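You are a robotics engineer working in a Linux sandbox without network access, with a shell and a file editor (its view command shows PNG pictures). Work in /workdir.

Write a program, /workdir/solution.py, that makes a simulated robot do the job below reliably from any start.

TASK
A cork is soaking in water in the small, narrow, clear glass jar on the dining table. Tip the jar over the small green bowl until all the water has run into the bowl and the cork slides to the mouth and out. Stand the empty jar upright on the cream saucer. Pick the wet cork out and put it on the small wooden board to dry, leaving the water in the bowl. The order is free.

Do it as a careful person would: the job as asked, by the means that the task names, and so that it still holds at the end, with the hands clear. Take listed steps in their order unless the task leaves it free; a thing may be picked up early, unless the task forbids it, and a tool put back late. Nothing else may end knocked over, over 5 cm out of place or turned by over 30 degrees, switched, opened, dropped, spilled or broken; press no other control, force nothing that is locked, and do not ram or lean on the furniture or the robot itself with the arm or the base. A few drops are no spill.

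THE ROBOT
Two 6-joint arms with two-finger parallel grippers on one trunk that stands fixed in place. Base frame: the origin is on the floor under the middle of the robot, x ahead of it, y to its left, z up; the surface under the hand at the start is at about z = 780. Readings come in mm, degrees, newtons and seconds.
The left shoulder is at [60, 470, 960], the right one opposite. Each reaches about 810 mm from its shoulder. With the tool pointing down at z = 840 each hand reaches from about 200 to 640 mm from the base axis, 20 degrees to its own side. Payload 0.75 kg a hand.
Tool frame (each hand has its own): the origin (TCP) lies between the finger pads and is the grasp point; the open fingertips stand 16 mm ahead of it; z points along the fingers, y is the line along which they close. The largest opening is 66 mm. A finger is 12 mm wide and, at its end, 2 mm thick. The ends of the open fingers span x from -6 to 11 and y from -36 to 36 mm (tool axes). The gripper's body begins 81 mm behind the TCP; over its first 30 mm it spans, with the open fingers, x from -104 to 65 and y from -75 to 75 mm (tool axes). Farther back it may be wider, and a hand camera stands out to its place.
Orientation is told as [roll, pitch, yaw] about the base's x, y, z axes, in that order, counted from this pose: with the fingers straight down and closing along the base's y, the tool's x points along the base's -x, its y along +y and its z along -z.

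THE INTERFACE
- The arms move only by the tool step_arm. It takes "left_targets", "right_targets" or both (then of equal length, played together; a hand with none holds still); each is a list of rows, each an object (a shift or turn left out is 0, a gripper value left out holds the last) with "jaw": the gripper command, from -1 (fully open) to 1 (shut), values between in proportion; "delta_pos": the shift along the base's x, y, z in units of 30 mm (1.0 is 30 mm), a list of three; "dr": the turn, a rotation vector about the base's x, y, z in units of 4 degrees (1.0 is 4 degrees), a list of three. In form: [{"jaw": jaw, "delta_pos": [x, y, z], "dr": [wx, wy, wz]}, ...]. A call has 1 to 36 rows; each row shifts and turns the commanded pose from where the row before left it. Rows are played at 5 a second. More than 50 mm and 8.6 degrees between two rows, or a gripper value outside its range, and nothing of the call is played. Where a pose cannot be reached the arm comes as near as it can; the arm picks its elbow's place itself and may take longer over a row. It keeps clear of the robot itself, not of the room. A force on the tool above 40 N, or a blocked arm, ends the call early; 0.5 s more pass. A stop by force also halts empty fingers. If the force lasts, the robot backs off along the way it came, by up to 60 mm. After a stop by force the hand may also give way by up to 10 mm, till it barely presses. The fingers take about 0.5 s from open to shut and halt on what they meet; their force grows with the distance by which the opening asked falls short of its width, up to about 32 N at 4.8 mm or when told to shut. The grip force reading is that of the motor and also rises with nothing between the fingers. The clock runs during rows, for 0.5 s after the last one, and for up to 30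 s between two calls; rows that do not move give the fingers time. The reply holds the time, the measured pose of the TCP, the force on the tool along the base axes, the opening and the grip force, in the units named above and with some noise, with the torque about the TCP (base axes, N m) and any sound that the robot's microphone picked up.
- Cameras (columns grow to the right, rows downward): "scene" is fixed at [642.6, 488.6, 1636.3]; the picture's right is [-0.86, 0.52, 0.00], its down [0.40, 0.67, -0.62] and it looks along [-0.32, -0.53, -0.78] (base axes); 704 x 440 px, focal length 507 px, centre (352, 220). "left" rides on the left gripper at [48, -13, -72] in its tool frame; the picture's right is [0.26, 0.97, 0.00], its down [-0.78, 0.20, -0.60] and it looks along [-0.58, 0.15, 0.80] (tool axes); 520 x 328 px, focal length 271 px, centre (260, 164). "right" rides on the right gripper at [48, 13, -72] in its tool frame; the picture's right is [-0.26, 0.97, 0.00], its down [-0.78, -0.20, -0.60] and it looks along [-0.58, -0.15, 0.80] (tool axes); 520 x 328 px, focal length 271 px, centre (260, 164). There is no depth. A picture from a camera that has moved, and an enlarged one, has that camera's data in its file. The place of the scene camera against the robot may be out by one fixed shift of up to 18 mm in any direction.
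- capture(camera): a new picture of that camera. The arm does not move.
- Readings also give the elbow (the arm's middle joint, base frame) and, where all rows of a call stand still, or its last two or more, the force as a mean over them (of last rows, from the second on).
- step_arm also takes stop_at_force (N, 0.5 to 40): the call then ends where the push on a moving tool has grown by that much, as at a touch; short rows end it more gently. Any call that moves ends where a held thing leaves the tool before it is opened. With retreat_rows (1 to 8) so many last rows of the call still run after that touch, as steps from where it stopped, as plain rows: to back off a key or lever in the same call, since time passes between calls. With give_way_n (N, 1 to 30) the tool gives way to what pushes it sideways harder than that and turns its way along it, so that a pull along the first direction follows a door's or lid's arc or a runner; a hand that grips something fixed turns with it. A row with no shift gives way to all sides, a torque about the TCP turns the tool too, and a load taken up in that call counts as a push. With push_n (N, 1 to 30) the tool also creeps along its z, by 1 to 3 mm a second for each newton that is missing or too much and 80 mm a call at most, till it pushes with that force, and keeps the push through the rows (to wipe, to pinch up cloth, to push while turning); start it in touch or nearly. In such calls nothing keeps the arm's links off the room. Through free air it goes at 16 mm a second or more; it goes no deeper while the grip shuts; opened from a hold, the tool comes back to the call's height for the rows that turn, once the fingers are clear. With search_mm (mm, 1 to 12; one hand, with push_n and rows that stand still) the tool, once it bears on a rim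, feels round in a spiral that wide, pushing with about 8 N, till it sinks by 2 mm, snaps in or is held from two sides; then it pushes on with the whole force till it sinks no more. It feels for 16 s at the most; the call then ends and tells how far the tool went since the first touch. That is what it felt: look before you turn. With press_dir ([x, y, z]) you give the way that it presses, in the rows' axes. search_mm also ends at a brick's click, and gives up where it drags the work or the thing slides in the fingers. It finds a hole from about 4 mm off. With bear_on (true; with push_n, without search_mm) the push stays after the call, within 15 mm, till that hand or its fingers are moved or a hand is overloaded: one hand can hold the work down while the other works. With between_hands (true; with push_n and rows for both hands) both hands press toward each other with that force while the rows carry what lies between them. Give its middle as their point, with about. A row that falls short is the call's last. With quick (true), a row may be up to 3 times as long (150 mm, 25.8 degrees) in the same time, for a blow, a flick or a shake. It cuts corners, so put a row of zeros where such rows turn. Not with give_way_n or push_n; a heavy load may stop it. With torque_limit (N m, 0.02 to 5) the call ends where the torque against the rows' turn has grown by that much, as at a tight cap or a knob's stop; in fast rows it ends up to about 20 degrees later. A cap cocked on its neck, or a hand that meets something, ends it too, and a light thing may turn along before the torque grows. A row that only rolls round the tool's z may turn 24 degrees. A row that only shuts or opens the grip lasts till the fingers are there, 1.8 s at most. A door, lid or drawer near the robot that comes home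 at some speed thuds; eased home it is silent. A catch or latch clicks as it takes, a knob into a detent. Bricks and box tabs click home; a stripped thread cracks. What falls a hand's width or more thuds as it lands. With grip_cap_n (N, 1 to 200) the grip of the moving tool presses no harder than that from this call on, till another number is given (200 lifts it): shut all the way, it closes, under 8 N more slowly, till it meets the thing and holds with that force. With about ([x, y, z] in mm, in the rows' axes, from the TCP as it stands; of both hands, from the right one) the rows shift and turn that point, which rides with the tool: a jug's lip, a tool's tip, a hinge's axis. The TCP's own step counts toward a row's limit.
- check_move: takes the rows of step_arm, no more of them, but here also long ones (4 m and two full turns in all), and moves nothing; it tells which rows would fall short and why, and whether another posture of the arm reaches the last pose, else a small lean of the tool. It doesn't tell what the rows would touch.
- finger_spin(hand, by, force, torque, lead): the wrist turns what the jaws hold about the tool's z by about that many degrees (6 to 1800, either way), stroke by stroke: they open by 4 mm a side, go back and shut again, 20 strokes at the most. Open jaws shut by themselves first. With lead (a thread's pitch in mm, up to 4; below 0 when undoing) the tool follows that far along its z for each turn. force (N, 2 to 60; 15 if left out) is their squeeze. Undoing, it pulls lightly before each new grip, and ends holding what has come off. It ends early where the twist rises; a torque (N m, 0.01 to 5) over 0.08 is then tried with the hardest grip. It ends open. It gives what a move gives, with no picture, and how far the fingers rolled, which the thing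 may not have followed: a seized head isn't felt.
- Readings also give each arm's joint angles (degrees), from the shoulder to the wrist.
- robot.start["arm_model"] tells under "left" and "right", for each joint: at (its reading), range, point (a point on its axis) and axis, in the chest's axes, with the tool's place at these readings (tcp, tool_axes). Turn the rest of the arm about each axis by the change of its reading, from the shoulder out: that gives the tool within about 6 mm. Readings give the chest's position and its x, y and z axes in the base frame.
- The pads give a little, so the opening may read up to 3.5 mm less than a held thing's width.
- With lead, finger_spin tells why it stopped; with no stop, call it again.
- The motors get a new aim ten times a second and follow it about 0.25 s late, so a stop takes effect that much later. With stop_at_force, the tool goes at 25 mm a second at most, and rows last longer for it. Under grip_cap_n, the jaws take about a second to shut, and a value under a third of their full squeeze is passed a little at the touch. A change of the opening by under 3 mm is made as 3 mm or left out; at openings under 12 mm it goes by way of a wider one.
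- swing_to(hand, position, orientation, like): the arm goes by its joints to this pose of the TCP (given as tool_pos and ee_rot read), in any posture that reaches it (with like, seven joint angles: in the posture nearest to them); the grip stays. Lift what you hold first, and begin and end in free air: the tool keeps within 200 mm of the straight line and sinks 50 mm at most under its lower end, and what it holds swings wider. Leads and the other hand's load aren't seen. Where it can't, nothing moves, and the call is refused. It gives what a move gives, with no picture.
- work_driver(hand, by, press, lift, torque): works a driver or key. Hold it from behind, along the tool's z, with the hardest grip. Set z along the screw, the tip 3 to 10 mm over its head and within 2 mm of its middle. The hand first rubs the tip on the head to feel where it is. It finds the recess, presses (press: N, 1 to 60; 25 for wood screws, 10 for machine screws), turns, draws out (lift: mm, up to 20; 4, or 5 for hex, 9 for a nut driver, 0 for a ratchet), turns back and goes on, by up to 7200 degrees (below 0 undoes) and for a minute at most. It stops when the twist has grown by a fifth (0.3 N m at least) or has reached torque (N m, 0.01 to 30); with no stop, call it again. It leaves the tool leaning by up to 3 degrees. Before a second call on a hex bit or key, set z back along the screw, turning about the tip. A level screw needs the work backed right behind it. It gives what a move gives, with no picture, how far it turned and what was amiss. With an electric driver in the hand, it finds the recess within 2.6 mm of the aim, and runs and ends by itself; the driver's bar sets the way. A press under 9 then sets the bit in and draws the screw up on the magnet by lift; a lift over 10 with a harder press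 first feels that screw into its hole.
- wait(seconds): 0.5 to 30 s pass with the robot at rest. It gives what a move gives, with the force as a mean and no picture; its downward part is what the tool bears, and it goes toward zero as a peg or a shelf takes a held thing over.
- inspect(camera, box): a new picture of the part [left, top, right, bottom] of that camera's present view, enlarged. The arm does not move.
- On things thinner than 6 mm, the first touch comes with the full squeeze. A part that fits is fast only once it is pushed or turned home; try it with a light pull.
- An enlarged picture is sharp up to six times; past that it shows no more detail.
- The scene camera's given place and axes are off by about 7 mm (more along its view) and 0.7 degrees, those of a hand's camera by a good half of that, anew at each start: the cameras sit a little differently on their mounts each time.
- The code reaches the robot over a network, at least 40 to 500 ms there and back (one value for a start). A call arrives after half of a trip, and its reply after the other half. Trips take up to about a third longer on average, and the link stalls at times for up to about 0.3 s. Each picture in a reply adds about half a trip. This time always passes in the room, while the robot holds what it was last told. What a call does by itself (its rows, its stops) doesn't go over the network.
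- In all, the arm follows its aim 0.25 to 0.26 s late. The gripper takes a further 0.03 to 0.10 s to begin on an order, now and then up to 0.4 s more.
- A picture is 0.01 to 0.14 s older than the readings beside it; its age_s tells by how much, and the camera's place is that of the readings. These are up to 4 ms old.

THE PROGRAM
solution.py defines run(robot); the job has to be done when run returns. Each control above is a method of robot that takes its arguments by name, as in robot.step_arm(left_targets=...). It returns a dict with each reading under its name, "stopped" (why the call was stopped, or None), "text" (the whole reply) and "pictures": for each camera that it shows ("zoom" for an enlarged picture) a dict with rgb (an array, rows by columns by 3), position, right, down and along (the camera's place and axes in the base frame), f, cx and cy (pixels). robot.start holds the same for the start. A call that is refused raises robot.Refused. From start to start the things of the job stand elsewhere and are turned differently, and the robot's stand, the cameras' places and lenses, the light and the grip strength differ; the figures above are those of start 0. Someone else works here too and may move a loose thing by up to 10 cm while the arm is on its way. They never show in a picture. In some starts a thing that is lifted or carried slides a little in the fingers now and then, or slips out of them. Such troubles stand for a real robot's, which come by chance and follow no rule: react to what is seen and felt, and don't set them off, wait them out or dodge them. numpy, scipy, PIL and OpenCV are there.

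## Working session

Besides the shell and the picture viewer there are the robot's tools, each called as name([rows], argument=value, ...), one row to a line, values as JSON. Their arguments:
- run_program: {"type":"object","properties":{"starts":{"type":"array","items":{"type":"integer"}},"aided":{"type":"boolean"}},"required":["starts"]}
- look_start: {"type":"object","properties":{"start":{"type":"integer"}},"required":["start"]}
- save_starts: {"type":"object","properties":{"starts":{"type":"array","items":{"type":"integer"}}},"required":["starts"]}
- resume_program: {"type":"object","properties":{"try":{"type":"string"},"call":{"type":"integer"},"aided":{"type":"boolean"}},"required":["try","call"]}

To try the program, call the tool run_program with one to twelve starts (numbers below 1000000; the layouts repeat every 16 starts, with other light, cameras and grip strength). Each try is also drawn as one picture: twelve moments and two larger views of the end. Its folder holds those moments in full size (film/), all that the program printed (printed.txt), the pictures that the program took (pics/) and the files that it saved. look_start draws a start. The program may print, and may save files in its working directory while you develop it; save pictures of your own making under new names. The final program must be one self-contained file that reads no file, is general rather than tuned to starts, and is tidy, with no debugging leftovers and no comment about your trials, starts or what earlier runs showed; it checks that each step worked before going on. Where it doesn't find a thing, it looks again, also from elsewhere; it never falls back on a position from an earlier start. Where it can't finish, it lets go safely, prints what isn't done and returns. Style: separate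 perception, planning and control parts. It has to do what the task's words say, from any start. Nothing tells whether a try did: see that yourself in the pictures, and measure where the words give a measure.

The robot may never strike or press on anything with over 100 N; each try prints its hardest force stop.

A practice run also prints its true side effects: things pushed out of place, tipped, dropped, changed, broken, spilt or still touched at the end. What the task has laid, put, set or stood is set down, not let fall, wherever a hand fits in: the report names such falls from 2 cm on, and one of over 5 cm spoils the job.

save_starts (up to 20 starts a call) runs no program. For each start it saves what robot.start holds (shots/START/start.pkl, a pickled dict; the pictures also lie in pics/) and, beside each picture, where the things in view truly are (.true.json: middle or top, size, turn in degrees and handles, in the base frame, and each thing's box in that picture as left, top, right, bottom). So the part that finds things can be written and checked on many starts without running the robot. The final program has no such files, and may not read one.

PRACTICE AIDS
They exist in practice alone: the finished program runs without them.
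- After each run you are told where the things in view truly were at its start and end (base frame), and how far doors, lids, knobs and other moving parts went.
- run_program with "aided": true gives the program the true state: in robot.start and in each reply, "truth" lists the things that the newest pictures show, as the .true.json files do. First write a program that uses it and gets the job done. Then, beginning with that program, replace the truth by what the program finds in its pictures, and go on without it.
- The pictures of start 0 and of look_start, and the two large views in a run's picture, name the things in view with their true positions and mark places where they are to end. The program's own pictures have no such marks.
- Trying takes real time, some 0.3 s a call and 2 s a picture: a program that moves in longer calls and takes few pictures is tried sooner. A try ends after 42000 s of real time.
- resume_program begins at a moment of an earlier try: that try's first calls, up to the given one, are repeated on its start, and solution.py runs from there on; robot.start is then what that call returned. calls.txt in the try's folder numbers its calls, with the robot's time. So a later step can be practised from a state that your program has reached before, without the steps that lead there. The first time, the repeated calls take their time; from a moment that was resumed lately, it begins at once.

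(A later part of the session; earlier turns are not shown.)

```bash
cd /workdir && cat src/e_job.py && cat dev/build.sh dev/z_log.py dev/mock.py
```

```text
# ======================================================================== the job

class Job:
    """The steps of the job. Each looks before it acts and checks what came of it."""

    def __init__(self, robot):
        self.robot = robot
        self.jar_arm, self.cork_arm = Arm(robot, "left"), Arm(robot, "right")
        self.things = {}
        self.jar = self.cork = None
        self.to_do = ["pour the water and the cork into the bowl", "stand the jar on the saucer",
                      "put the cork on the board"]

    # ---------------------------------------------------------------- looking

    def from_scene(self, shape, near, radius):
        view = View.of(self.robot.capture(camera="scene")["pictures"]["scene"])
        return find(view, shape, at_height(near, TABLE_Z), radius, height_doubt=0.5)

    def survey(self):
        """Rough places of the bowl, the saucer and the board; the likeliest will do, as each is looked at again."""
        view = View.of(self.robot.start["pictures"]["scene"])
        for shape in (BOWL, SAUCER, BOARD):
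            self.things[shape] = find(view, shape, WORK_AREA, WORK_RADIUS, height_doubt=0.5)

    def lookouts(self, shape, near):
        yield near
        if shape in self.things:
            seen = self.from_scene(shape, WORK_AREA, WORK_RADIUS)
            if seen.sure:
                yield at_height(seen.place, near[2])
        for radius in (90, 200):
            for heading in range(0, 360, 72):
                yield near + radius * level(heading)

    def seek(self, arm, bend, shape, near, pose_over):
        """Look for a thing from above where it should be, then from all around."""
        for place in self.lookouts(shape, near):
            pose = pose_over(place)
            if arm.kin.slack(*pose, bend) > 0:
                arm.travel(*pose, bend)
                seen = find(arm.view(), shape, place, MOVED_AT_MOST)
                if seen.sure:
                    return seen
        raise Trouble(f"the {shape.name} was not found")

    def approach(self, arm, bend, shape, near, pose_over, heights):
        """Come down over a thing, looking at each height, and start over if it has moved."""
        for _ in range(4):
            seen = self.seek(arm, bend, shape, near, lambda place: pose_over(place, heights[0]))
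            for height in heights[1:]:
                arm.move(*pose_over(seen.place, height))
                closer = find(arm.view(), shape, seen.place, MOVED_AT_MOST, seen.lean)
                if not closer.sure or apart(closer.place, seen.place) > 30:
                    near = at_height(closer.place if closer.sure else seen.place, near[2])
                    break
                seen = closer
            else:
                return seen
        raise Trouble(f"the {shape.name} could not be kept in sight")

    # ---------------------------------------------------------------- the jar

    def jar_pose(self, foot, height):
        return upright_jar_pose(self.jar_arm.kin, foot, height, self.things.values())

    def take_jar(self):
        arm = self.jar_arm
        near = self.jar.place if self.jar else (self.things[BOWL].place + self.things[SAUCER].place) / 2
        for _ in range(3):
            self.jar = self.approach(arm, JAR_BEND, JAR, at_height(near, TABLE_Z), self.jar_pose, (180, 100, 55))
            arm.descend(*self.jar_pose(self.jar.place, 0), speed=9.0)
            if arm.grip(25, 2 * JAR_RADIUS):
                arm.rise(TABLE_Z + 175)
                return
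            self.leave_jar()
            near = self.jar.place
        raise Trouble("the jar could not be gripped")

    def cork_in_jar(self):
        arm = self.jar_arm
        view = arm.view()
        lower_part = rings([(JAR_RADIUS - 5, 5), (JAR_RADIUS - 5, 40)], 16) - JAR_GRIP_HEIGHT * UP
        return cork_share(view, lower_part @ tool_axes(0, JAR_DIP, 180) @ arm.axes.T + view.pivot)

    def pour(self):
        arm = self.jar_arm
        for last_dip in (10.0, -5.0, -12.0):
            bowl = self.approach(arm, JAR_BEND, BOWL, self.things[BOWL].place, self.jar_pose, (170, 100))
            self.things[BOWL] = bowl
            cork_before = self.cork_in_jar()
            path = pour_path(arm.kin, bowl, last_dip)
            arm.move(*path[0])
            arm.follow(path[:22])
            arm.follow(path[22:] + path[-1:] * 6)
            arm.follow([(position + 10 * UP, axes) for position, axes in path[:10:-2] + path[10::-1]])
            if self.cork_in_jar() < cork_before / 2:
                return
        raise Trouble("the cork does not leave the jar")

    def set_jar_down(self, foot):
        arm = self.jar_arm
        position, axes = self.jar_pose(foot, 0)
        arm.descend(position + 14 * UP, axes, speed=9.0)
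        if not arm.touch_down(position[2] - 25):
            raise Trouble("nothing was felt under the jar")
        self.leave_jar()

    def leave_jar(self):
        arm = self.jar_arm
        arm.open()
        arm.move(arm.position - 45 * arm.axes[:, 2] + 15 * UP, arm.axes, 12.0)
        arm.rise(TABLE_Z + 190)

    def stand_jar(self):
        saucer = self.approach(self.jar_arm, JAR_BEND, SAUCER, self.things[SAUCER].place, self.jar_pose, (170, 85))
        self.things[SAUCER] = saucer
        foot = saucer.place + SAUCER_FLOOR * UP
        self.set_jar_down(foot)
        self.jar = find(self.jar_arm.view(), JAR, foot, 20, saucer.lean)

    # ---------------------------------------------------------------- the cork

    def take_cork(self):
        arm = self.cork_arm
        for _ in range(4):
            arm.open()
            bowl = self.seek(arm, CORK_BEND, BOWL, self.things[BOWL].place,
                             lambda place: overhead_pose(arm.kin, place, 200))
            self.things[BOWL] = bowl
            cork = find(arm.view(), LYING_CORK, bowl.place + BOWL_FLOOR * UP, 40, bowl.lean)
            for height in (100, 50):
                heading = cork_heading(arm.kin, cork)
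                arm.move(*overhead_pose(arm.kin, cork.place, height, heading))
                view = arm.view()
                cork = find(view, LYING_CORK, cork.place, 40, cork.lean)
                if height == 100:
                    bowl = find(view, BOWL, bowl.place, 40, bowl.lean)
                    arm.open(CORK_OPENING)
            axes = least_tilt(arm.kin, cork.place, heading + (cork.yaw - heading + 90) % 180 - 90)
            point = cork_grip_point(cork, axes, bowl)
            arm.descend(point + FINGERTIP * UP, axes, speed=9.0)
            arm.touch_down(point[2] + 1)
            self.cork = cork
            self.cork_hang = arm.position[2] - cork.place[2]
            held = arm.grip(15, 2 * CORK_RADIUS)
            if not held:
                arm.open(CORK_OPENING)
            arm.rise(TABLE_Z + 130)
            if held:
                return
        raise Trouble("the cork could not be gripped")

    def lay_cork(self):
        arm = self.cork_arm
        grip_axes = arm.axes
        heading = heading_of(-grip_axes[:, 0])

        def pose_over(place, height):
            return overhead_pose(arm.kin, place, height, heading)[0], grip_axes

        board = self.approach(arm, CORK_BEND, BOARD, self.things[BOARD].place, pose_over, (220, 140))
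        self.things[BOARD] = board
        top = board.place + BOARD_HEIGHT * UP
        arm.descend(top + (self.cork_hang + 18) * UP, grip_axes)
        if not arm.touch_down(top[2] + self.cork_hang - 30):
            raise Trouble("nothing was felt under the cork")
        arm.open(CORK_OPENING)
        arm.rise(TABLE_Z + 90)
        arm.open()
        arm.move(*pose_over(top, 130))
        self.cork = find(arm.view(), LYING_CORK, top, 70, board.lean)

    def park(self, arm):
        place = at_height(arm.kin.shoulder + 330 * level(-25 * arm.kin.mirror), TABLE_Z + 280)
        if arm.bend == CORK_BEND:
            arm.travel(*overhead_pose(arm.kin, place, 0), CORK_BEND)
        else:
            arm.rise(place[2] - 40)

    def do(self):
        self.survey()
        self.park(self.cork_arm)
        self.take_jar()
        self.pour()
        self.stand_jar()
        self.park(self.jar_arm)
        self.take_cork()
        self.lay_cork()


def run(robot):
    try:
        Job(robot).do()
    except Trouble as trouble:
        print(trouble)
#!/bin/bash
cd /workdir; cat src/*.py > solution.py; [ "$1" = dev ] && cat dev/z_log.py >> solution.py; python -m py_compile solution.py && rm -rf __pycache__; wc -l solution.py


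# ---------------- development logging
import pickle, time, traceback
np.set_printoptions(suppress=True, linewidth=220, precision=1)
LOG = []
_run, _find, _follow, _share, _view = run, find, Arm.follow, cork_share, Arm.view
class Proxy:
    def __init__(s, robot): s.r = robot; s.start = robot.start; s.Refused = robot.Refused; s.n = 0; s.clock = 0
    def __getattr__(s, name):
        def call(**kw):
            r = getattr(s.r, name)(**kw); s.n += 1; s.clock = r.get('clock', s.clock)
            LOG.append(('call', s.n, name, kw, {k: v for k, v in r.items() if k != 'pictures'}))
            extra = [l for l in r['text'].split('\n') if l and 'clock' in r and not l.startswith(('left_', 'right_', 'chest', 'clock', 'truth')) and 'allow a turn' not in l]
            if extra or r['stopped']: print('   TEXT', r['stopped'], extra)
            if 'truth' in r and name == 'capture':
                for t in r['truth']:
                    if 'foot_top_z' in t:
                        now = (np.array(t['centre']), t.get('tilt')); old = TRUE.get(t['name'])
                        if old is None or np.linalg.norm(now[0] - old[0]) > 1.9 or abs(now[1] - old[1]) > 2:
                            if t['name'] in ('glass jar', 'cork', 'bowl', 'saucer', 'wooden board') or old: print('      true', t['name'], now[0], 'tilt', now[1], 'yaw', t['yaw'])
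                            TRUE[t['name']] = now
            if name == 'step_arm' and len({tuple(x) for x in kw.get('left_targets', kw.get('right_targets'))}) == 1:
                side = 'left' if 'left_targets' in kw else 'right'; print('#%d jaw' % s.n, r[side + '_gripper_width'], r[side + '_grip_force'], r[side + '_tool_pos'])
            return r
        return call
TRUE = {}
def find(view, shape, near, radius, *a, **k):
    t = time.process_time(); s = _find(view, shape, near, radius, *a, **k)
    print('#%d   find %s %.2f' % (PX.n, shape.name, s.score), s.place, 'yaw %.0f' % s.yaw, 'lean', s.lean, 'moved', s.place - near, '%.2fs' % (time.process_time() - t))
    LOG.append(('find', PX.n, [n for n, v in globals().items() if v is shape][0], dict(view.__dict__, rgb=view.rgb.astype(np.uint8), free=np.packbits(view.free)), (near, radius, a, k), (s.place, s.yaw, s.score, s.lean)))
    return s
def cork_share(view, points):
    x = _share(view, points); print('#%d   cork share %.3f' % (PX.n, x))
    LOG.append(('share', PX.n, dict(view.__dict__, rgb=view.rgb.astype(np.uint8), free=np.packbits(view.free)), points, x)); return x
def follow(s, poses, in_free_air=True):
    q0 = s.kin.joints(*s.pose, s.bend); trim = s.trim.copy(); way = s.way.copy()
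    try: _follow(s, poses, in_free_air)
    finally:
        q = s.kin.joints(*s.pose, s.bend); qd = s.kin.joints(*poses[-1], s.bend); r = [x for x in LOG if x[0] == 'call'][-1][4]
        LOG.append(('move', PX.n, s.side, q0, qd, q, s.kin.joints(*s.aim, s.bend), way, s.way.copy(), trim, in_free_air))
        print('#%d %s t=%.1f n=%d' % (PX.n, s.side[0], PX.clock, len(poses)), poses[-1][0], 'err', s.position - poses[-1][0], 'dq', q - qd, 'way', ''.join('-0+'[int(w) + 1] for w in s.way), 'F', r.get(s.side + '_wrist_force'), 'w', s.opening)
def view(s):
    old = s.camera_score; v = _view(s)
    if s.camera_score != old: print('      mount', s.side, s.camera_shift, '%.2f' % s.camera_score)
    return v
Arm.follow, Arm.view = follow, view
def run(robot):
    global PX
    PX = Proxy(robot); LOG.append(('start', robot.start))
    for t in robot.start.get('truth', []):
        if t['name'] in ('glass jar', 'cork', 'bowl', 'saucer', 'wooden board'): TRUE[t['name']] = (np.array(t['centre']), t['tilt']); print('      true', t['name'], t['centre'])
    try: _run(PX)
    except Exception: print(traceback.format_exc())
    finally: pickle.dump(LOG, open('log.pkl', 'wb'))
"""kinematic mock: friction joints, perception replaced by truth"""
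from common import *
import S as M
class Mock:
    class Refused(Exception): pass
    def __init__(s,n):
        s.start=pickle.load(open(f'/workdir/shots/{n}/start.pkl','rb')); TT=json.load(open(f'/workdir/shots/{n}/pics/000_scene.true.json'))['things']
        T={t['name']:at_height(t['centre'],781) for t in TT}; s.T={k:T[v] for k,v in NAMES.items() if v in T}; s.T['cork']=s.T['bowl']+[8,5,5]; s.yaw=37.*n
        s.k={a:Kinematics(s.start,a) for a in('left','right')}; s.aim={a:(np.array(s.start[a+'_tool_pos']),gt.rot_of(s.start[a+'_ee_rot'])) for a in s.k}
        s.q={a:s.k[a].joints(*s.aim[a],1) for a in s.k}; s.w={a:65.9 for a in s.k}; s.clock=0; s.calls=0; s.pics=0; s.floor={'left':-1e9,'right':-1e9}; s.poured=0; s.shares=[.5,0.]
    def reply(s):
        r={'stopped':None,'text':'','clock':s.clock}
        for a in s.k:
            p,R=s.k[a].pose(s.q[a]); fl=s.floor_at(a,p); p[2]=max(p[2],fl)
            r[a+'_tool_pos']=p; r[a+'_ee_rot']=Rotation.from_matrix(R@FINGERS_DOWN).as_euler('xyz',degrees=True); r[a+'_gripper_width']=s.w[a]; r[a+'_joint angles']=np.insert(s.q[a],2,0); r[a+'_grip_force']=0; r[a+'_wrist_force']=np.zeros(3)
        return r
    def floor_at(s,a,p):
        if a=='left': return (851 if apart(p,s.T['saucer'])<40 else 846) if s.w[a]<50 else 0
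        return 820 if apart(p,s.T['board'])<70 else 803
    def step_arm(s,left_targets=None,right_targets=None,**k):
        a='left' if left_targets else 'right'; rows=left_targets or right_targets; assert 1<=len(rows)<=36; json.dumps(rows); s.calls+=1
        for r in rows:
            d=np.array(r.get('delta_pos',[0,0,0]))*30.; w=np.array(r.get('dr',[0,0,0]))*4.; assert np.linalg.norm(d)<=50 and np.linalg.norm(w)<=8.6 and -1<=r['jaw']<=1
            s.aim[a]=(s.aim[a][0]+d,turn_by(w)@s.aim[a][1]); qc=s.k[a].joints(*s.aim[a],np.sign(s.q[a][4]))+[0,1.3,.4,0,0,0]; h=np.array([.4,1.1,.6,.4,.4,.4]); s.q[a]=np.clip(s.q[a],qc-h,qc+h)
            s.w[a]=(1-r['jaw'])*33 if r['jaw']<1 else 47 if a=='left' else 21; s.clock+=.2
        s.clock+=.7; return s.reply()
    def swing_to(s,hand,position,orientation,like):
        json.dumps([position,orientation,like]); s.aim[hand]=(np.array(position),gt.rot_of(orientation)); s.q[hand]=s.k[hand].joints(*s.aim[hand],np.sign(like[5]))+[0,1,0,0,0,0]; s.clock+=3.4; s.calls+=1; return s.reply()
    def wait(s,seconds): s.clock+=seconds; return s.reply()
    def capture(s,camera): s.pics+=1; s.clock+=.15; return {'pictures':{camera:s.start['pictures'][camera]},'text':'','stopped':None}
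def fake(view,shape,near,radius,lean=(0,0),**k):
    p=R.T[shape.name]
    if shape.name=='cork' and apart(near,R.T['board'])<80: p=R.T['board']+20*UP
    if shape.name=='jar' and apart(near,R.T['saucer'])<20: p=R.T['saucer']+5*UP
    return Sighting(shape,p+np.random.randn(3)*1,R.yaw,.9 if apart(p,near)<=radius and shape is not STANDING_CORK else .1,np.zeros(2))
M.find=fake; M.cork_share=lambda v,p:R.shares.pop(0) if R.shares else 0.
if len(sys.argv)>1:
    exec(open('/workdir/dev/z_log.py').read().replace("pickle.dump(LOG, open('log.pkl', 'wb'))","pass"),M.__dict__)
for n in ([int(sys.argv[1])] if len(sys.argv)>1 else range(16)):
    R=Mock(n); M.run(R); print(n,'clock %.0f calls %d pics %d'%(R.clock,R.calls,R.pics))
```

```bash
cd /workdir && cut -c1-200 runs/004_start13/printed.txt | head -150; ls runs/004_start13 runs/004_start13/film
```

```text
      true glass jar [470.0, 20.0, 828.0]
      true bowl [367.0, -140.0, 812.0]
      true saucer [470.0, 180.0, 789.0]
      true cork [470.0, 20.0, 809.0]
      true wooden board [470.0, -330.0, 791.0]
#0   find bowl 0.73 [ 356.9 -122.4  781. ] yaw 110 lean [0. 0.] moved [ -93.1 -122.4   -0. ] 0.94s
#0   find saucer 1.00 [456.6 198.4 781. ] yaw -0 lean [0. 0.] moved [  6.6 198.4   0. ] 0.23s
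#0   find board 0.81 [ 459.6 -305.4  780.9] yaw 91 lean [0. 0.] moved [   9.6 -305.4   -0.1] 1.64s
#1 r t=5.5 n=9 [ 359.1 -330.5 1061. ] err [-1.7 -1.8  0.7] dq [-0.9 -0.  -0.1  1.2  0.7 -0.8] way --++-- F [12.0, 7.4, 6.1] w 66.0
      mount left [-2.1  1.1 -8. ] 0.89
#3   find jar 0.71 [474.6   2.7 782.3] yaw -6 lean [-1.6  0.1] moved [ 67.8 -35.3   1.3] 0.32s
#4 l t=11.7 n=4 [474.6   2.7 947.3] err [-0.9 -2.   4.9] dq [ 0.2 -0.2 -0.4  0.6 -0.3 -1. ] way -+--++ F [-9.3, 11.9, 3.0] w 66.0
      mount left [-2.1  1.  -8.2] 0.95
#5   find jar 0.84 [469.3   5.2 780.2] yaw 8 lean [-2.1  0.2] moved [-5.2  2.5 -2.1] 0.35s
#6 l t=14.0 n=2 [469.3   5.2 900.2] err [-0.5  1.4 -1.2] dq [-0.1 -0.1  0.4 -0.6  0.2  0.6] way -++-++ F [-0.3, -2.1, 4.4] w 66.0
#7   find jar 0.78 [462.8   4.2 779.1] yaw 2 lean [-2.4  1. ] moved [-6.5 -1.  -1.1] 0.33s
#8 l t=15.8 n=1 [462.8   4.2 899. ] err [-3.  -3.  -2.8] dq [ 0.3  0.3 -0.2  0.3  0.2 -0.6] way +-+--+ F [10.0, -11.9, -6.8] w 66.0
#9 l t=17.0 n=1 [462.8   4.2 899. ] err [ 2.9  4.2 -3.4] dq [-0.3  0.3  0.4 -1.6 -0.3  1.9] way --+--+ F [9.8, -13.4, -7.6] w 66.0
#10 l t=18.2 n=1 [462.8   4.2 899. ] err [-3.1 -4.7  2.1] dq [ 0.4 -0.  -0.7  2.3  0.2 -2.6] way +--++- F [0.6, -3.5, -6.0] w 66.0
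#11 l t=20.6 n=7 [462.8   4.2 844.1] err [3.7 3.3 2.6] dq [-0.7 -0.4  0.3 -0.8  0.6  0.3] way -++--+ F [0.0, 1.1, 5.1] w 66.0
#12 jaw 46.8 22.8 [467.7, 9.2, 846.0]
#13 l t=24.9 n=7 [467.7   9.2 956. ] err [  1.4   1.2 -10.2] dq [ 0.   1.1 -0.3  0.2 -0.7  0.1] way ---+-- F [0.3, -3.3, -9.7] w 46.8
#14 l t=26.2 n=2 [469.1  10.4 966. ] err [-0.3  0.6  0.7] dq [-0.  -0.2  0.2  0.1  0.1  0.1] way ---+-- F [1.5, -0.3, -10.2] w 46.8
#15 l t=28.6 n=7 [ 356.9 -122.4 1016. ] err [-7.7 -1.5  6.9] dq [ 0.8 -0.8  0.3 -0.5 -0.2  0.3] way ++-+-- F [-5.6, 20.1, -4.5] w 46.8
      true glass jar [ 350. -115. 1001.] tilt 2 yaw -106.0
      true cork [ 349. -115.  981.] tilt 38 yaw -115.0
#16   find bowl 0.58 [ 364.1 -151.2  790.7] yaw 125 lean [-0.6  1.3] moved [  7.2 -28.8   9.7] 0.08s
#17 l t=30.6 n=3 [ 364.1 -151.2  955.7] err [ 6.8  2.3 -0.7] dq [-0.6  0.1  0.1 -0.5  0.5  0.3] way -+--++ F [-7.0, 19.8, 1.8] w 46.8
      true glass jar [ 373. -139.  934.] tilt 2 yaw -105.0
      true cork [ 373. -139.  913.] tilt 38 yaw -115.0
#18   find bowl 0.68 [ 367.3 -155.9  791.4] yaw 127 lean [-3.4 -1. ] moved [ 3.2 -4.7  0.7] 0.11s
#19   cork share 0.190
#20 l t=32.7 n=1 [ 367.3 -155.9  936.4] err [-5.  -3.   0.9] dq [ 0.5  0.  -0.3  0.4 -0.1 -0.2] way ++--++ F [-7.2, 20.4, 0.6] w 46.8
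#21 l t=38.1 n=22 [ 407.9 -148.   905.7] err [-0.7  1.3 -2.7] dq [ 0.1  0.   0.3  0.3 -0.2 -0.6] way +++--- F [-0.8, 4.0, 3.6] w 46.8
#22 l t=43.8 n=24 [ 376.5 -163.   926.3] err [-0.4 -0.4 -2.6] dq [-0.1  0.2  0.1 -0.5  0.3  0.7] way +++--- F [2.5, -2.4, 2.9] w 46.8
#23 l t=50.8 n=26 [ 367.3 -155.9  946.4] err [0.4 0.4 4.1] dq [ 0.1 -0.2 -0.2 -0.1 -0.6  0. ] way ++---+ F [-5.5, 21.1, -0.6] w 46.8
      true glass jar [ 370. -145.  929.] tilt 2 yaw -105.0
      true cork [ 378. -142.  796.] tilt 90 yaw 118.0
#24   cork share 0.002
#25 l t=52.3 n=1 [ 367.7 -155.5  966. ] err [ -1.3  -1.3 -11.5] dq [ 0.   1.  -0.1  0.6  0.3 -0.3] way +--+-- F [0.6, 0.2, -9.2] w 46.8
#26 l t=56.0 n=14 [ 456.6  198.4 1016. ] err [0.7 4.4 9.6] dq [-0.5 -1.3  0.2 -0.4  0.1  0.3] way --+++- F [10.1, -12.7, -1.5] w 46.8
      true glass jar [ 455.  214. 1005.] tilt 3 yaw -76.0
#27   find saucer 0.93 [470.6 177.1 784.3] yaw -0 lean [0.8 0.7] moved [ 13.9 -21.3   3.3] 0.06s
#28 l t=58.2 n=4 [470.6 177.1 934.3] err [-2.5 -2.8  1.3] dq [ 0.4 -0.2 -0.1  0.9  0.  -1. ] way +++--+ F [-0.3, 2.7, 4.2] w 46.8
      true glass jar [468. 188. 916.] tilt 2 yaw -77.0
#29   find saucer 0.94 [465.7 172.2 782.7] yaw 1 lean [0.8 0.6] moved [-4.9 -4.9 -1.6] 0.05s
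#30 l t=59.8 n=1 [465.7 172.2 935.6] err [ 1.1 -0.2  0. ] dq [-0.1  0.2 -0.1 -0.6 -0.   0.5] way +-+--+ F [9.6, -8.4, -6.5] w 46.8
#31 l t=62.4 n=8 [465.7 172.2 866.7] err [-1.4 -0.9 -0.6] dq [ 0.1 -0.   0.2 -0.6  0.   0.6] way +++--+ F [2.8, -1.5, 5.0] w 46.8
#32 l t=63.5 n=1 [465.7 172.2 862.7] err [4.8 2.7 1.4] dq [-0.6  0.2 -0.4 -0.1 -0.2  0.3] way -+---+ F [-7.4, 7.3, 5.6] w 46.8
#33 l t=64.8 n=1 [465.7 172.2 858.7] err [ 1.2  0.3 -1. ] dq [-0.1  0.3 -0.1 -0.5 -0.3  0.6] way +++--+ F [2.8, 0.6, 3.3] w 46.8
#34 l t=66.0 n=1 [465.7 172.2 854.7] err [ 0.5  0.3 -0.9] dq [ 0.   0.2 -0.1  0.3 -0.2 -0.1] way +++--+ F [1.2, 0.4, 5.5] w 46.8
#35 l t=67.2 n=1 [465.7 172.2 850.7] err [0.4 0.  0.8] dq [ 0.  -0.  -0.1  0.2 -0.1 -0.3] way +++--+ F [-1.7, 1.2, 6.7] w 46.8
#36 l t=68.3 n=1 [465.7 172.2 846.7] err [ 1.3 -0.2  4.4] dq [ 0.  -0.4 -0.1  0.4 -0.4 -0.5] way +++--+ F [-2.6, 4.0, 9.6] w 46.8
#37 jaw 65.8 0.1 [466.4, 172.6, 847.3]
#38 l t=71.6 n=5 [430.  183.  886.7] err [2.2 1.9 1.3] dq [-0.4 -0.1 -0.  -0.2 -0.   0.1] way +-++-- F [9.4, -8.8, -9.3] w 65.8
#39 l t=73.6 n=5 [432.2 184.9 971. ] err [-1.2 -2.   1.7] dq [ 0.2 -0.2 -0.3  1.3  0.1 -1. ] way +--++- F [-0.4, -2.1, -7.8] w 65.8
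      true glass jar [471. 186. 833.] tilt 0 yaw -77.0
#40   find jar 0.59 [464.6 172.1 790.5] yaw -0 lean [-0.3  2.4] moved [-1.1 -0.1  2.8] 0.08s
#41 l t=75.6 n=3 [ 431.   182.9 1021. ] err [ 0.1  0.3 -0.3] dq [ 0.   0.   0.1 -0.4 -0.1  0.3] way +--+-- F [3.3, -0.4, -8.3] w 65.8
#42 jaw 66.0 0.2 [356.1, -333.6, 1065.0]
#43 r t=78.9 n=6 [ 328.1 -195.9  991.4] err [-1.6  2.5 -1.1] dq [ 0.6  0.   0.2 -0.4 -0.4  0.2] way ++---- F [-5.0, -7.2, -0.5] w 66.0
      mount right [ 5.3 -4.2 -2.3] 0.98
#44   find bowl 0.80 [ 371.  -135.4  792.4] yaw 64 lean [ 2.7 -1.7] moved [ 3.7 20.5  1. ] 0.11s
#45   find cork 0.77 [ 395.8 -122.2  781.7] yaw 28 lean [ 4.4 -3.2] moved [ 24.8  13.2 -15.7] 0.13s
#46 r t=82.0 n=5 [ 381.7 -129.7  881.7] err [-4.3 -3.2 -3.1] dq [ 0.  -0.7  1.8  0.2 -1.1 -0.2] way ++-+-+ F [-9.7, -10.3, 1.6] w 66.0
#47   find cork 0.86 [ 387.3 -133.3  775.7] yaw 26 lean [ 4.8 -3.1] moved [ -8.6 -11.1  -6. ] 0.16s
#47   find bowl 0.52 [ 371.6 -139.3  788.9] yaw 11 lean [ 1.  -6.4] moved [ 0.6 -3.9 -3.5] 0.04s
#48 jaw 38.0 0.0 [378.3, -131.3, 878.9]
#49 r t=85.7 n=2 [ 387.3 -133.3  825.7] err [ 1.6 -4.  -2.5] dq [-0.3  0.2  0.1 -0.4  0.1  0.4] way -++--+ F [-0.5, -0.5, 4.6] w 38.0
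#50   find cork 0.76 [ 383.  -138.5  779.5] yaw 26 lean [ 4.  -1.6] moved [-4.3 -5.2  3.8] 0.11s
#51 r t=87.3 n=1 [ 379.2 -138.7  823.2] err [-3.2  2.9 -2. ] dq [ 0.5  0.4 -0.2  0.1  0.1 -0.3] way +-++-- F [12.1, 13.2, -4.0] w 38.0
#52 r t=88.5 n=1 [ 379.2 -138.7  823.2] err [ 2.9 -3.1 -1.2] dq [-0.6  0.2 -0.1  0.2  0.  -0.1] way --+--+ F [6.5, 6.5, -6.8] w 38.0
#53 r t=89.6 n=1 [ 379.2 -138.7  823.2] err [-1.   2.8  1.4] dq [ 0.4 -0.2  0.  -0.2 -0.3  0.2] way +-+--+ F [12.9, 12.0, -4.8] w 38.0
#54 r t=91.0 n=2 [ 379.2 -138.7  807. ] err [ 1.5 -1.5  3.4] dq [-0.4 -0.5  0.1  0.4  0.1 -0.5] way -+++-- F [0.2, 0.1, 4.8] w 38.0
#55 r t=92.1 n=1 [ 379.2 -138.7  803. ] err [-1.5  0.8  0.7] dq [ 0.4 -0.1  0.1 -0.7  0.   0.5] way +++--+ F [2.3, 1.4, 5.7] w 38.0
#56 r t=93.3 n=1 [ 379.2 -138.7  799. ] err [-1.6  0.7  3.2] dq [ 0.2 -0.4  0.  -0.1  0.4  0.1] way -+++-- F [-5.2, -3.2, 9.8] w 38.0
#57 r t=94.4 n=1 [ 379.2 -138.7  795. ] err [-0.8  1.3  7.1] dq [ 0.2 -0.8 -0.1 -0.1  0.7  0.1] way -+++-- F [-5.4, -3.5, 13.7] w 37.8
#58 jaw 21.0 14.0 [379.1, -135.2, 802.1]
#59 r t=99.3 n=7 [ 379.1 -135.2  911. ] err [2.3 0.2 0. ] dq [-0.1  0.6 -1.  -0.2  0.9  0.9] way ---+++ F [4.9, 4.4, -4.5] w 20.8
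#60 r t=100.9 n=3 [ 381.4 -135.   950.9] err [ 0.6  1.2 -1. ] dq [-0.   0.1  0.1  0.2 -0.4 -0.1] way ---+++ F [0.1, 1.8, -8.6] w 20.8
#61 r t=103.5 n=8 [ 401.7 -332.8 1000.9] err [ 0.5 -0.3  4.2] dq [ 0.   0.1 -0.9 -0.2  1.1 -0.8] way --+-+- F [12.4, 6.5, -0.8] w 20.8
      true bowl [ 370. -141.  812.] tilt 0 yaw 160.0
      true cork [ 402. -334. 1001.] tilt 89 yaw 117.0
#62   find board 0.79 [ 469.3 -334.1  780.9] yaw 88 lean [-0.5 -0.3] moved [  9.7 -28.6  -0. ] 0.19s
#63 r t=105.8 n=4 [ 440.3 -347.7  920.9] err [-1.5  0.  -1.3] dq [-0.  -0.2  0.6  0.2 -0.4 -0.1] way -+++-- F [0.8, 1.5, 6.3] w 20.8
      true cork [ 438. -348.  915.] tilt 90 yaw 117.0
#64   find board 0.64 [ 469.8 -332.5  781.4] yaw 88 lean [-0.6 -0.5] moved [0.6 1.5 0.6] 0.19s
#65 r t=107.7 n=2 [ 469.8 -332.5  919.6] err [0.8 1.2 0.2] dq [ 0.1  0.  -0.   0.  -0.3  0.1] way ++--++ F [-14.6, -5.8, -2.0] w 20.8
#66 r t=109.8 n=6 [ 469.8 -332.5  842. ] err [-2.4 -3.3 -0.3] dq [-0.2 -0.4  0.8 -0.4 -0.2 -0.4] way -++--- F [3.1, 1.6, 5.7] w 20.8
#67 r t=111.0 n=1 [ 469.8 -332.5  838. ] err [0.2 5.9 0.7] dq [ 0.4  0.2 -0.5  0.9  0.2  0.3] way ++-+-+ F [-12.5, -5.1, 2.7] w 20.8
#68 r t=112.2 n=1 [ 469.8 -332.5  834. ] err [-0.6  1.2 -0.3] dq [ 0.1  0.   0.   0.2 -0.  -0. ] way -++--- F [2.0, 1.2, 5.9] w 20.8
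#69 r t=113.3 n=1 [ 469.8 -332.5  830. ] err [-0.6  1.1 -0.8] dq [ 0.1  0.1 -0.   0.2  0.  -0. ] way -++--- F [0.8, 0.9, 5.6] w 20.8
#70 r t=114.4 n=1 [ 469.8 -332.5  826. ] err [-0.5  0.9  0.1] dq [ 0.1  0.  -0.1  0.2  0.2 -0.1] way -++--- F [1.6, 0.9, 5.7] w 20.8
#71 r t=115.6 n=1 [ 469.8 -332.5  822. ] err [ 0.2  0.8 -0.1] dq [ 0.   0.1 -0.1  0.2  0.1 -0.1] way -++--- F [2.5, 2.3, 5.5] w 20.8
#72 r t=116.7 n=1 [ 469.8 -332.5  818. ] err [0.6 0.6 0.6] dq [ 0.   0.1 -0.2  0.1  0.2  0.1] way -++--+ F [2.5, 0.9, 6.2] w 20.8
#73 r t=117.9 n=1 [ 469.8 -332.5  814. ] err [0.8 0.4 3.2] dq [ 0.  -0.3 -0.2  0.   0.3 -0. ] way -++--- F [-5.8, -0.7, 9.4] w 20.8
#74 jaw 37.8 0.0 [470.5, -332.2, 817.5]
#75 r t=121.6 n=3 [ 470.5 -332.2  871. ] err [2.7 0.7 0.7] dq [-0.   0.5 -1.  -0.   0.7  0.6] way ----++ F [-0.6, -0.2, -8.5] w 37.8
#76 jaw 66.0 0.1 [473.6, -331.4, 872.3]
#77 r t=124.5 n=3 [ 444.5 -344.5  931.4] err [-1.3 -1.1  0.5] dq [-0.1 -0.2  0.2  0.1  0.1 -0.5] way --+-+- F [13.6, 5.7, -3.6] w 66.0
      true cork [ 471. -335.  813.] tilt 90 yaw 117.0
#78   find cork 0.35 [ 518.6 -290.   804. ] yaw 89 lean [-0.6 -0.2] moved [48.8 42.5  2.6] 0.40s
runs/004_start13:
calls.txt
film
film.png
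gt.pkl
log.pkl
pics
printed.txt
solution.py

runs/004_start13/film:
00_0s.png
01_12s.png
02_23s.png
03_38s.png
04_51s.png
05_62s.png
06_68s.png
07_79s.png
08_90s.png
09_103s.png
10_117s.png
11_125s.png
```

```bash
cd /workdir/dev && cat replay.py evalf.py common.py gt.py mont.py t_plan.py; nproc; free -g
```

```text
"""replay logged finds with the present perception code: replay.py filter run..."""
from common import *
import S as M
def finds(d):
    LOG=pickle.load(open(f'/workdir/runs/{d}/log.pkl','rb')); C={x[1]:x[4] for x in LOG if x[0]=='call'}
    for x in LOG:
        if x[0]=='find':
            v=dict(x[3]); h,w=v['rgb'].shape[:2]; v['rgb']=v['rgb'].astype(np.float32); v['free']=np.unpackbits(v['free'])[:h*w].reshape(h,w)>0
            T={t['name']:t for t in C.get(x[1],LOG[0][1]).get('truth',[])}
            yield x[1],x[2],View(**v),x[4],x[5],T
if __name__=='__main__':
    ims=[];lab=[]; redo=sys.argv[1].endswith('+'); want=sys.argv[1].strip('+').split(',')
    for d in sys.argv[2:]:
        for n,name,v,(near,radius,a,k),(place,yaw,score,lean),T in finds(d):
            if not any(w in name for w in want) or v.pivot is None: continue
            s=Sighting(getattr(M,name),place,yaw,score,lean)
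            if redo: s=find(v,s.shape,near,radius,*a,**k); print(d,n,name,'%.2f -> %.2f'%(score,s.score),s.place-place,s.lean)
            ims.append(draw(v,[s])); lab.append(f'{d} #{n}')
    mont(ims,4,'/workdir/dev/m0.png',min(.9,(5*328/(328*((len(ims)+3)//4)))**.5),lab)
"""errors of the finds against cloth-registered cameras: evalf.py filter[+] run..."""
from replay import *
def truecam(d,n,v,T,org,side):
    f=f'/workdir/runs/{d}/gt.pkl'; G=pickle.load(open(f,'rb')) if os.path.exists(f) else {}
    c=gt.Cam(dict(rgb=v.rgb,position=v.position,right=v.axes[0],down=v.axes[1],along=v.axes[2],f=v.focal,cx=v.centre[0]+.5,cy=v.centre[1]+.5))
    if n not in G:
        old=gt.finger_mask; gt.finger_mask=lambda s:~v.free
        G[n]=gt.register(c,side,org,[t for t in T.values() if 'foot_top_z' in t]); gt.finger_mask=old; pickle.dump(G,open(f,'wb'))
    return c.moved(G[n][0]),G[n][1]
if __name__=='__main__':
  redo=sys.argv[1].endswith('+'); want=sys.argv[1].strip('+').split(',')
  for d in sys.argv[2:]:
    s0=int(d.split('start')[1])%16; T={t['name']:t for t in json.load(open(f'/workdir/shots/{s0}/pics/000_scene.true.json'))['things']}; org=np.array(T['glass jar']['centre'])
    for n,name,v,(near,radius,a,k),(place,yaw,score,lean),Tn in finds(d):
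        T.update(Tn)
        if not any(w in name for w in want) or v.pivot is None: continue
        s=Sighting(getattr(M,name),place,yaw,score,lean)
        if redo: s=find(v,s.shape,near,radius,*a,**k)
        t,q=truecam(d,n,v,T,org,'left'); l=v.leaned(s.lean); back=lambda P:t.p+t.R.T@(l.axes@(P-l.position))
        P=s.points(); mid=at_height(s.place,(P[:,2].max()+P[:,2].min())/2); tl=turn_between(v.axes.T,t.R.T)
        print(d,'#%d'%n,name,'%.2f'%s.score,'err',back(mid)-T[NAMES[s.shape.name]]['centre'],'dist %.0f'%np.linalg.norm(mid-v.position),'lean',s.lean,'true',tl,'pivot err',t.p+t.R.T@(v.axes@(v.pivot-v.position))-v.pivot,'q %.2f'%q)
import sys,pickle,json,time,glob,os; sys.path.insert(0,'/workdir/dev')
import gt
from mont import mont
import types
S=types.ModuleType('S'); sys.modules['S']=S
exec(compile(''.join(open(f).read() for f in sorted(glob.glob('/workdir/src/*.py'))),'S.py','exec'),S.__dict__)
from S import *
np.set_printoptions(suppress=True,linewidth=220,precision=1)
NAMES={'jar':'glass jar','bowl':'bowl','saucer':'saucer','board':'wooden board','cork':'cork'}
def hand_view(pic,start,side,opening=66,shift=None):
    v0=View.of(start['pictures'][side]); A0=gt.rot_of(start[side+'_ee_rot']); v=View.of(pic)
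    M=v.axes.T@v0.axes; axes=M@A0; v.pivot=v.position+M@(start[side+'_tool_pos']-v0.position); sc=None
    if shift is None: shift,sc=mount_shift(v,axes,opening)
    v.position=v.position+axes@shift; v.free=without_fingers(v,axes,opening)
    return v,axes,shift,sc
def draw(v,sights,k=1):
    im=v.rgb.astype(np.uint8).copy(); im[~v.free]=im[~v.free]//2+np.array([0,0,60],np.uint8)
    if k!=1: im=cv2.resize(im,None,fx=k,fy=k,interpolation=cv2.INTER_CUBIC)
    for s in sights:
        l=v.leaned(s.lean); u=(l.project(outline(l,s.points(),40)[0])+.5)*k-.5
        for p in u: cv2.circle(im,tuple(np.clip(p*8,-1e5,1e5).astype(int)),6,(255,0,255) if s.score>=s.shape.least_score else (0,255,255),-1,cv2.LINE_AA,3)
        cv2.putText(im,'%s %.2f'%(s.shape.name,s.score),tuple(np.clip(u.min(0),10,1500).astype(int)),0,.4,(255,255,255))
    return im
"""development ground truth: cloth map and true camera poses"""
import numpy as np, cv2, pickle, json
from scipy.spatial.transform import Rotation as Rot
from scipy.optimize import least_squares
from scipy.ndimage import map_coordinates as mc
class Cam:
    def __init__(s,p):
        s.rgb=p.get('rgb'); s.p=np.array(p['position'],float); R=np.array([p['right'],p['down'],p['along']],float)
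        u,_,v=np.linalg.svd(R); s.R=u@v; s.f=p['f']; s.c=np.array([p['cx'],p['cy']])-0.5
    def moved(s,x):
        o=Cam.__new__(Cam); o.__dict__=dict(s.__dict__); o.R=s.R@Rot.from_rotvec(np.radians(x[:3])).as_matrix().T; o.p=s.p+x[3:6]; return o
    def proj(s,P):
        q=(np.asarray(P)-s.p)@s.R.T; return q[...,:2]/np.maximum(q[...,2:],1e-3)*s.f+s.c
    def ray(s,u):
        u=np.asarray(u,float); return np.concatenate([(u-s.c)/s.f,np.ones(u.shape[:-1]+(1,))],-1)@s.R
    def plane(s,u,z):
        d=s.ray(u); return s.p+d*((z-s.p[2])/d[...,2:])
def ring(c,r,z,n=72):
    a=np.linspace(0,2*np.pi,n,endpoint=False); return np.c_[c[0]+r*np.cos(a),c[1]+r*np.sin(a),0*a+z]
def feat(rgb):
    f=cv2.GaussianBlur(rgb.astype(np.float32),(0,0),0.7)+6
    return np.log(f[...,0])-np.log(f[...,1])
def finger_mask(side):
    m=np.zeros((328,520),np.uint8)
    cv2.fillPoly(m,[np.array([[0,50],[195,55],[195,115],[70,328],[0,328]]),np.array([[322,125],[350,100],[520,185],[520,328],[360,328]])],1)
    return (m if side=='left' else m[:,::-1])>0
def hulls(T):
    H=[]
    for t in T:
        c=t['centre']; n=t['name']; z0,z1=t['foot_top_z']
        if n=='glass jar': H.append(np.r_[ring(c,32,z0),ring(c,32,z1+3)])
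        if n=='saucer': H.append(np.r_[ring(c,80,781),ring(c,80,798)])
        if n=='bowl': H.append(np.r_[ring(c,55,781),ring(c,76,843)])
        if n=='wooden board': H.append(np.array([[c[0]+i*82,c[1]+j*87,z] for i in(-1,1) for j in(-1,1) for z in (781,801)]))
    return H
_M=None
def register(cam,side,org,T,x0=None,search=True):
    """org: the jar's starting place (x,y)"""
    global _M
    if _M is None:
        _M=pickle.load(open('/workdir/dev/map.pkl','rb')); f=feat(_M['M']); ok=_M['OK'].astype(np.float32)
        _M['F']={s:cv2.GaussianBlur(f*ok,(0,0),s)/np.maximum(cv2.GaussianBlur(ok,(0,0),s),1e-3) for s in (8,4,2,1)}
    I,J=np.nonzero(_M['OK'][::3,::3]); I*=3; J*=3
    P=np.c_[I+_M['x0']+org[0],J+_M['y0']+org[1],0*I+781.]
    F=feat(cam.rgb); fm=finger_mask(side) if side!='scene' else np.zeros(F.shape,bool); h,w=F.shape
    def sel(x,N):
        c=cam.moved(x); u=c.proj(P); bad=fm.astype(np.uint8)
        for H in hulls(T)+[np.r_[ring((org[0]+334,org[1]-94),110,781),ring((org[0]+334,org[1]-94),175,895)]]:
            if (((H-c.p)@c.R[2])>20).all(): cv2.fillConvexPoly(bad,cv2.convexHull(c.proj(H).astype(np.int32)),1)
        k=np.nonzero((u[:,0]>4)&(u[:,0]<w-5)&(u[:,1]>4)&(u[:,1]<h-5)&((P-c.p)@c.R[2]>20))[0]
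        k=k[bad[u[k,1].astype(int),u[k,0].astype(int)]==0]
        return k[::max(1,len(k)//N)]
    def fit(x,s,N=2500,nfev=15):
        k=sel(x,N)
        if len(k)<50: return x,0
        c=cam.moved(x); sc=cam.f/np.median((P[k]-c.p)@c.R[2]); g=(~fm).astype(np.float32)
        Fs=cv2.GaussianBlur(F*g,(0,0),s*sc*.8)/np.maximum(cv2.GaussianBlur(g,(0,0),s*sc*.8),1e-3); a=_M['F'][s][I[k],J[k]]; a=(a-a.mean())/a.std()
        def res(x):
            u=cam.moved(x).proj(P[k]); b=mc(Fs,[u[:,1],u[:,0]],order=1,output=np.float64,mode='nearest'); b=(b-b.mean())/b.std()
            return np.r_[a-b,x[3:]/12*np.sqrt(s)*.5,x[:3]/5]
        o=least_squares(res,x,loss='soft_l1',f_scale=.5,x_scale=[1,1,1,5,5,5],diff_step=None,max_nfev=nfev)
        return o.x,1-np.mean(o.fun[:-6]**2)/2
    best=None
    starts=[np.zeros(6) if x0 is None else np.array(x0,float)]
    if search: starts+=[np.r_[d,0,0,0] for d in np.r_[np.eye(3)[:2],-np.eye(3)[:2]]*3.5]
    for x in starts:
        for s in (8,4,2): x,q=fit(x,s,1200)
        if best is None or q>best[1]: best=(x,q)
    return fit(best[0],1,5000,30)
R0=np.diag([-1.,1.,-1.])
def rot_of(rpy): return Rot.from_euler('xyz',rpy,degrees=True).as_matrix()@R0
import sys, numpy as np
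from PIL import Image, ImageDraw
def mont(files, cols, out, scale=1.0, labels=None):
    ims=[Image.open(f).convert('RGB') if isinstance(f,str) else Image.fromarray(f) for f in files]
    w=max(i.width for i in ims); h=max(i.height for i in ims)
    w=int(w*scale); h=int(h*scale)
    rows=(len(ims)+cols-1)//cols
    M=Image.new('RGB',(w*cols,h*rows))
    for k,i in enumerate(ims):
        i=i.resize((int(i.width*scale),int(i.height*scale)),Image.LANCZOS)
        ImageDraw.Draw(i).text((3,3),str(labels[k]) if labels else (files[k][-30:] if isinstance(files[k],str) else str(k)),fill=(255,255,0))
        M.paste(i,((k%cols)*w,(k//cols)*h))
    M.save(out)
if __name__=='__main__':
    mont(sys.argv[4:],int(sys.argv[2]),sys.argv[1],float(sys.argv[3]))
from common import *
import kin as K0
r=pickle.load(open('/workdir/shots/0/start.pkl','rb'))
for side in ('left','right'):
    k=Kinematics(r,side); k0=K0.Kin(r,side); print(k.signs,k0.sign,k.mirror,k.upper,k.fore,k.hand,k.crank,k0.crank)
    print(k.joints(r[side+'_tool_pos'],gt.rot_of(r[side+'_ee_rot']),1),r[side+'_joint angles'])
L=Kinematics(r,'left'); R=Kinematics(r,'right')
for s in range(16):
    TT=json.load(open(f'/workdir/shots/{s}/pics/000_scene.true.json'))['things']; T={t['name']:at_height(t['centre'],781) for t in TT}
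    sg=lambda sh:Sighting(sh,T[NAMES[sh.name]],0,1,np.zeros(2))
    things=[sg(x) for x in (BOWL,SAUCER,BOARD)]
    t0=time.process_time()
    p,a=upright_jar_pose(L,T['glass jar'],0,things); p2,a2=upright_jar_pose(L,T['saucer']+5*UP,0,things)
    t1=time.process_time(); P=pour_path(L,things[0]); t2=time.process_time()
    sw=lambda a,p:heading_of(a[:,2])-L.bearing(p)
    pc,ac=overhead_pose(R,T['bowl']+17*UP,150)
    print(s,'jar sw %.0f slack %.0f'%(sw(a,p),L.slack(p,a,-1)),'saucer sw %.0f slack %.0f'%(sw(a2,p2),L.slack(p2,a2,-1)),'pour sw %.0f slack %.0f z %.0f %.0f %.0f'%(sw(P[0][1],T['bowl']),min(L.slack(*x,-1) for x in P),P[0][0][2],min(x[0][2] for x in P),P[-1][0][2]),'cork dist %.0f tilt %.0f slack %.0f'%(apart(T['bowl'],R.shoulder),np.degrees(np.arccos(-ac[2,2])),R.slack(pc,ac,1)),'%.2f %.2f'%(t1-t0,t2-t1))
for p,a in P[::2]: print(p-T['bowl'],L.joints(p,a,-1),np.degrees(np.arccos((a@tool_axes(0,33,180)[2])[2])))
2
               total        used        free      shared  buff/cache   available
Mem:               3           0           3           0           0           3
Swap:              0           0           0
```

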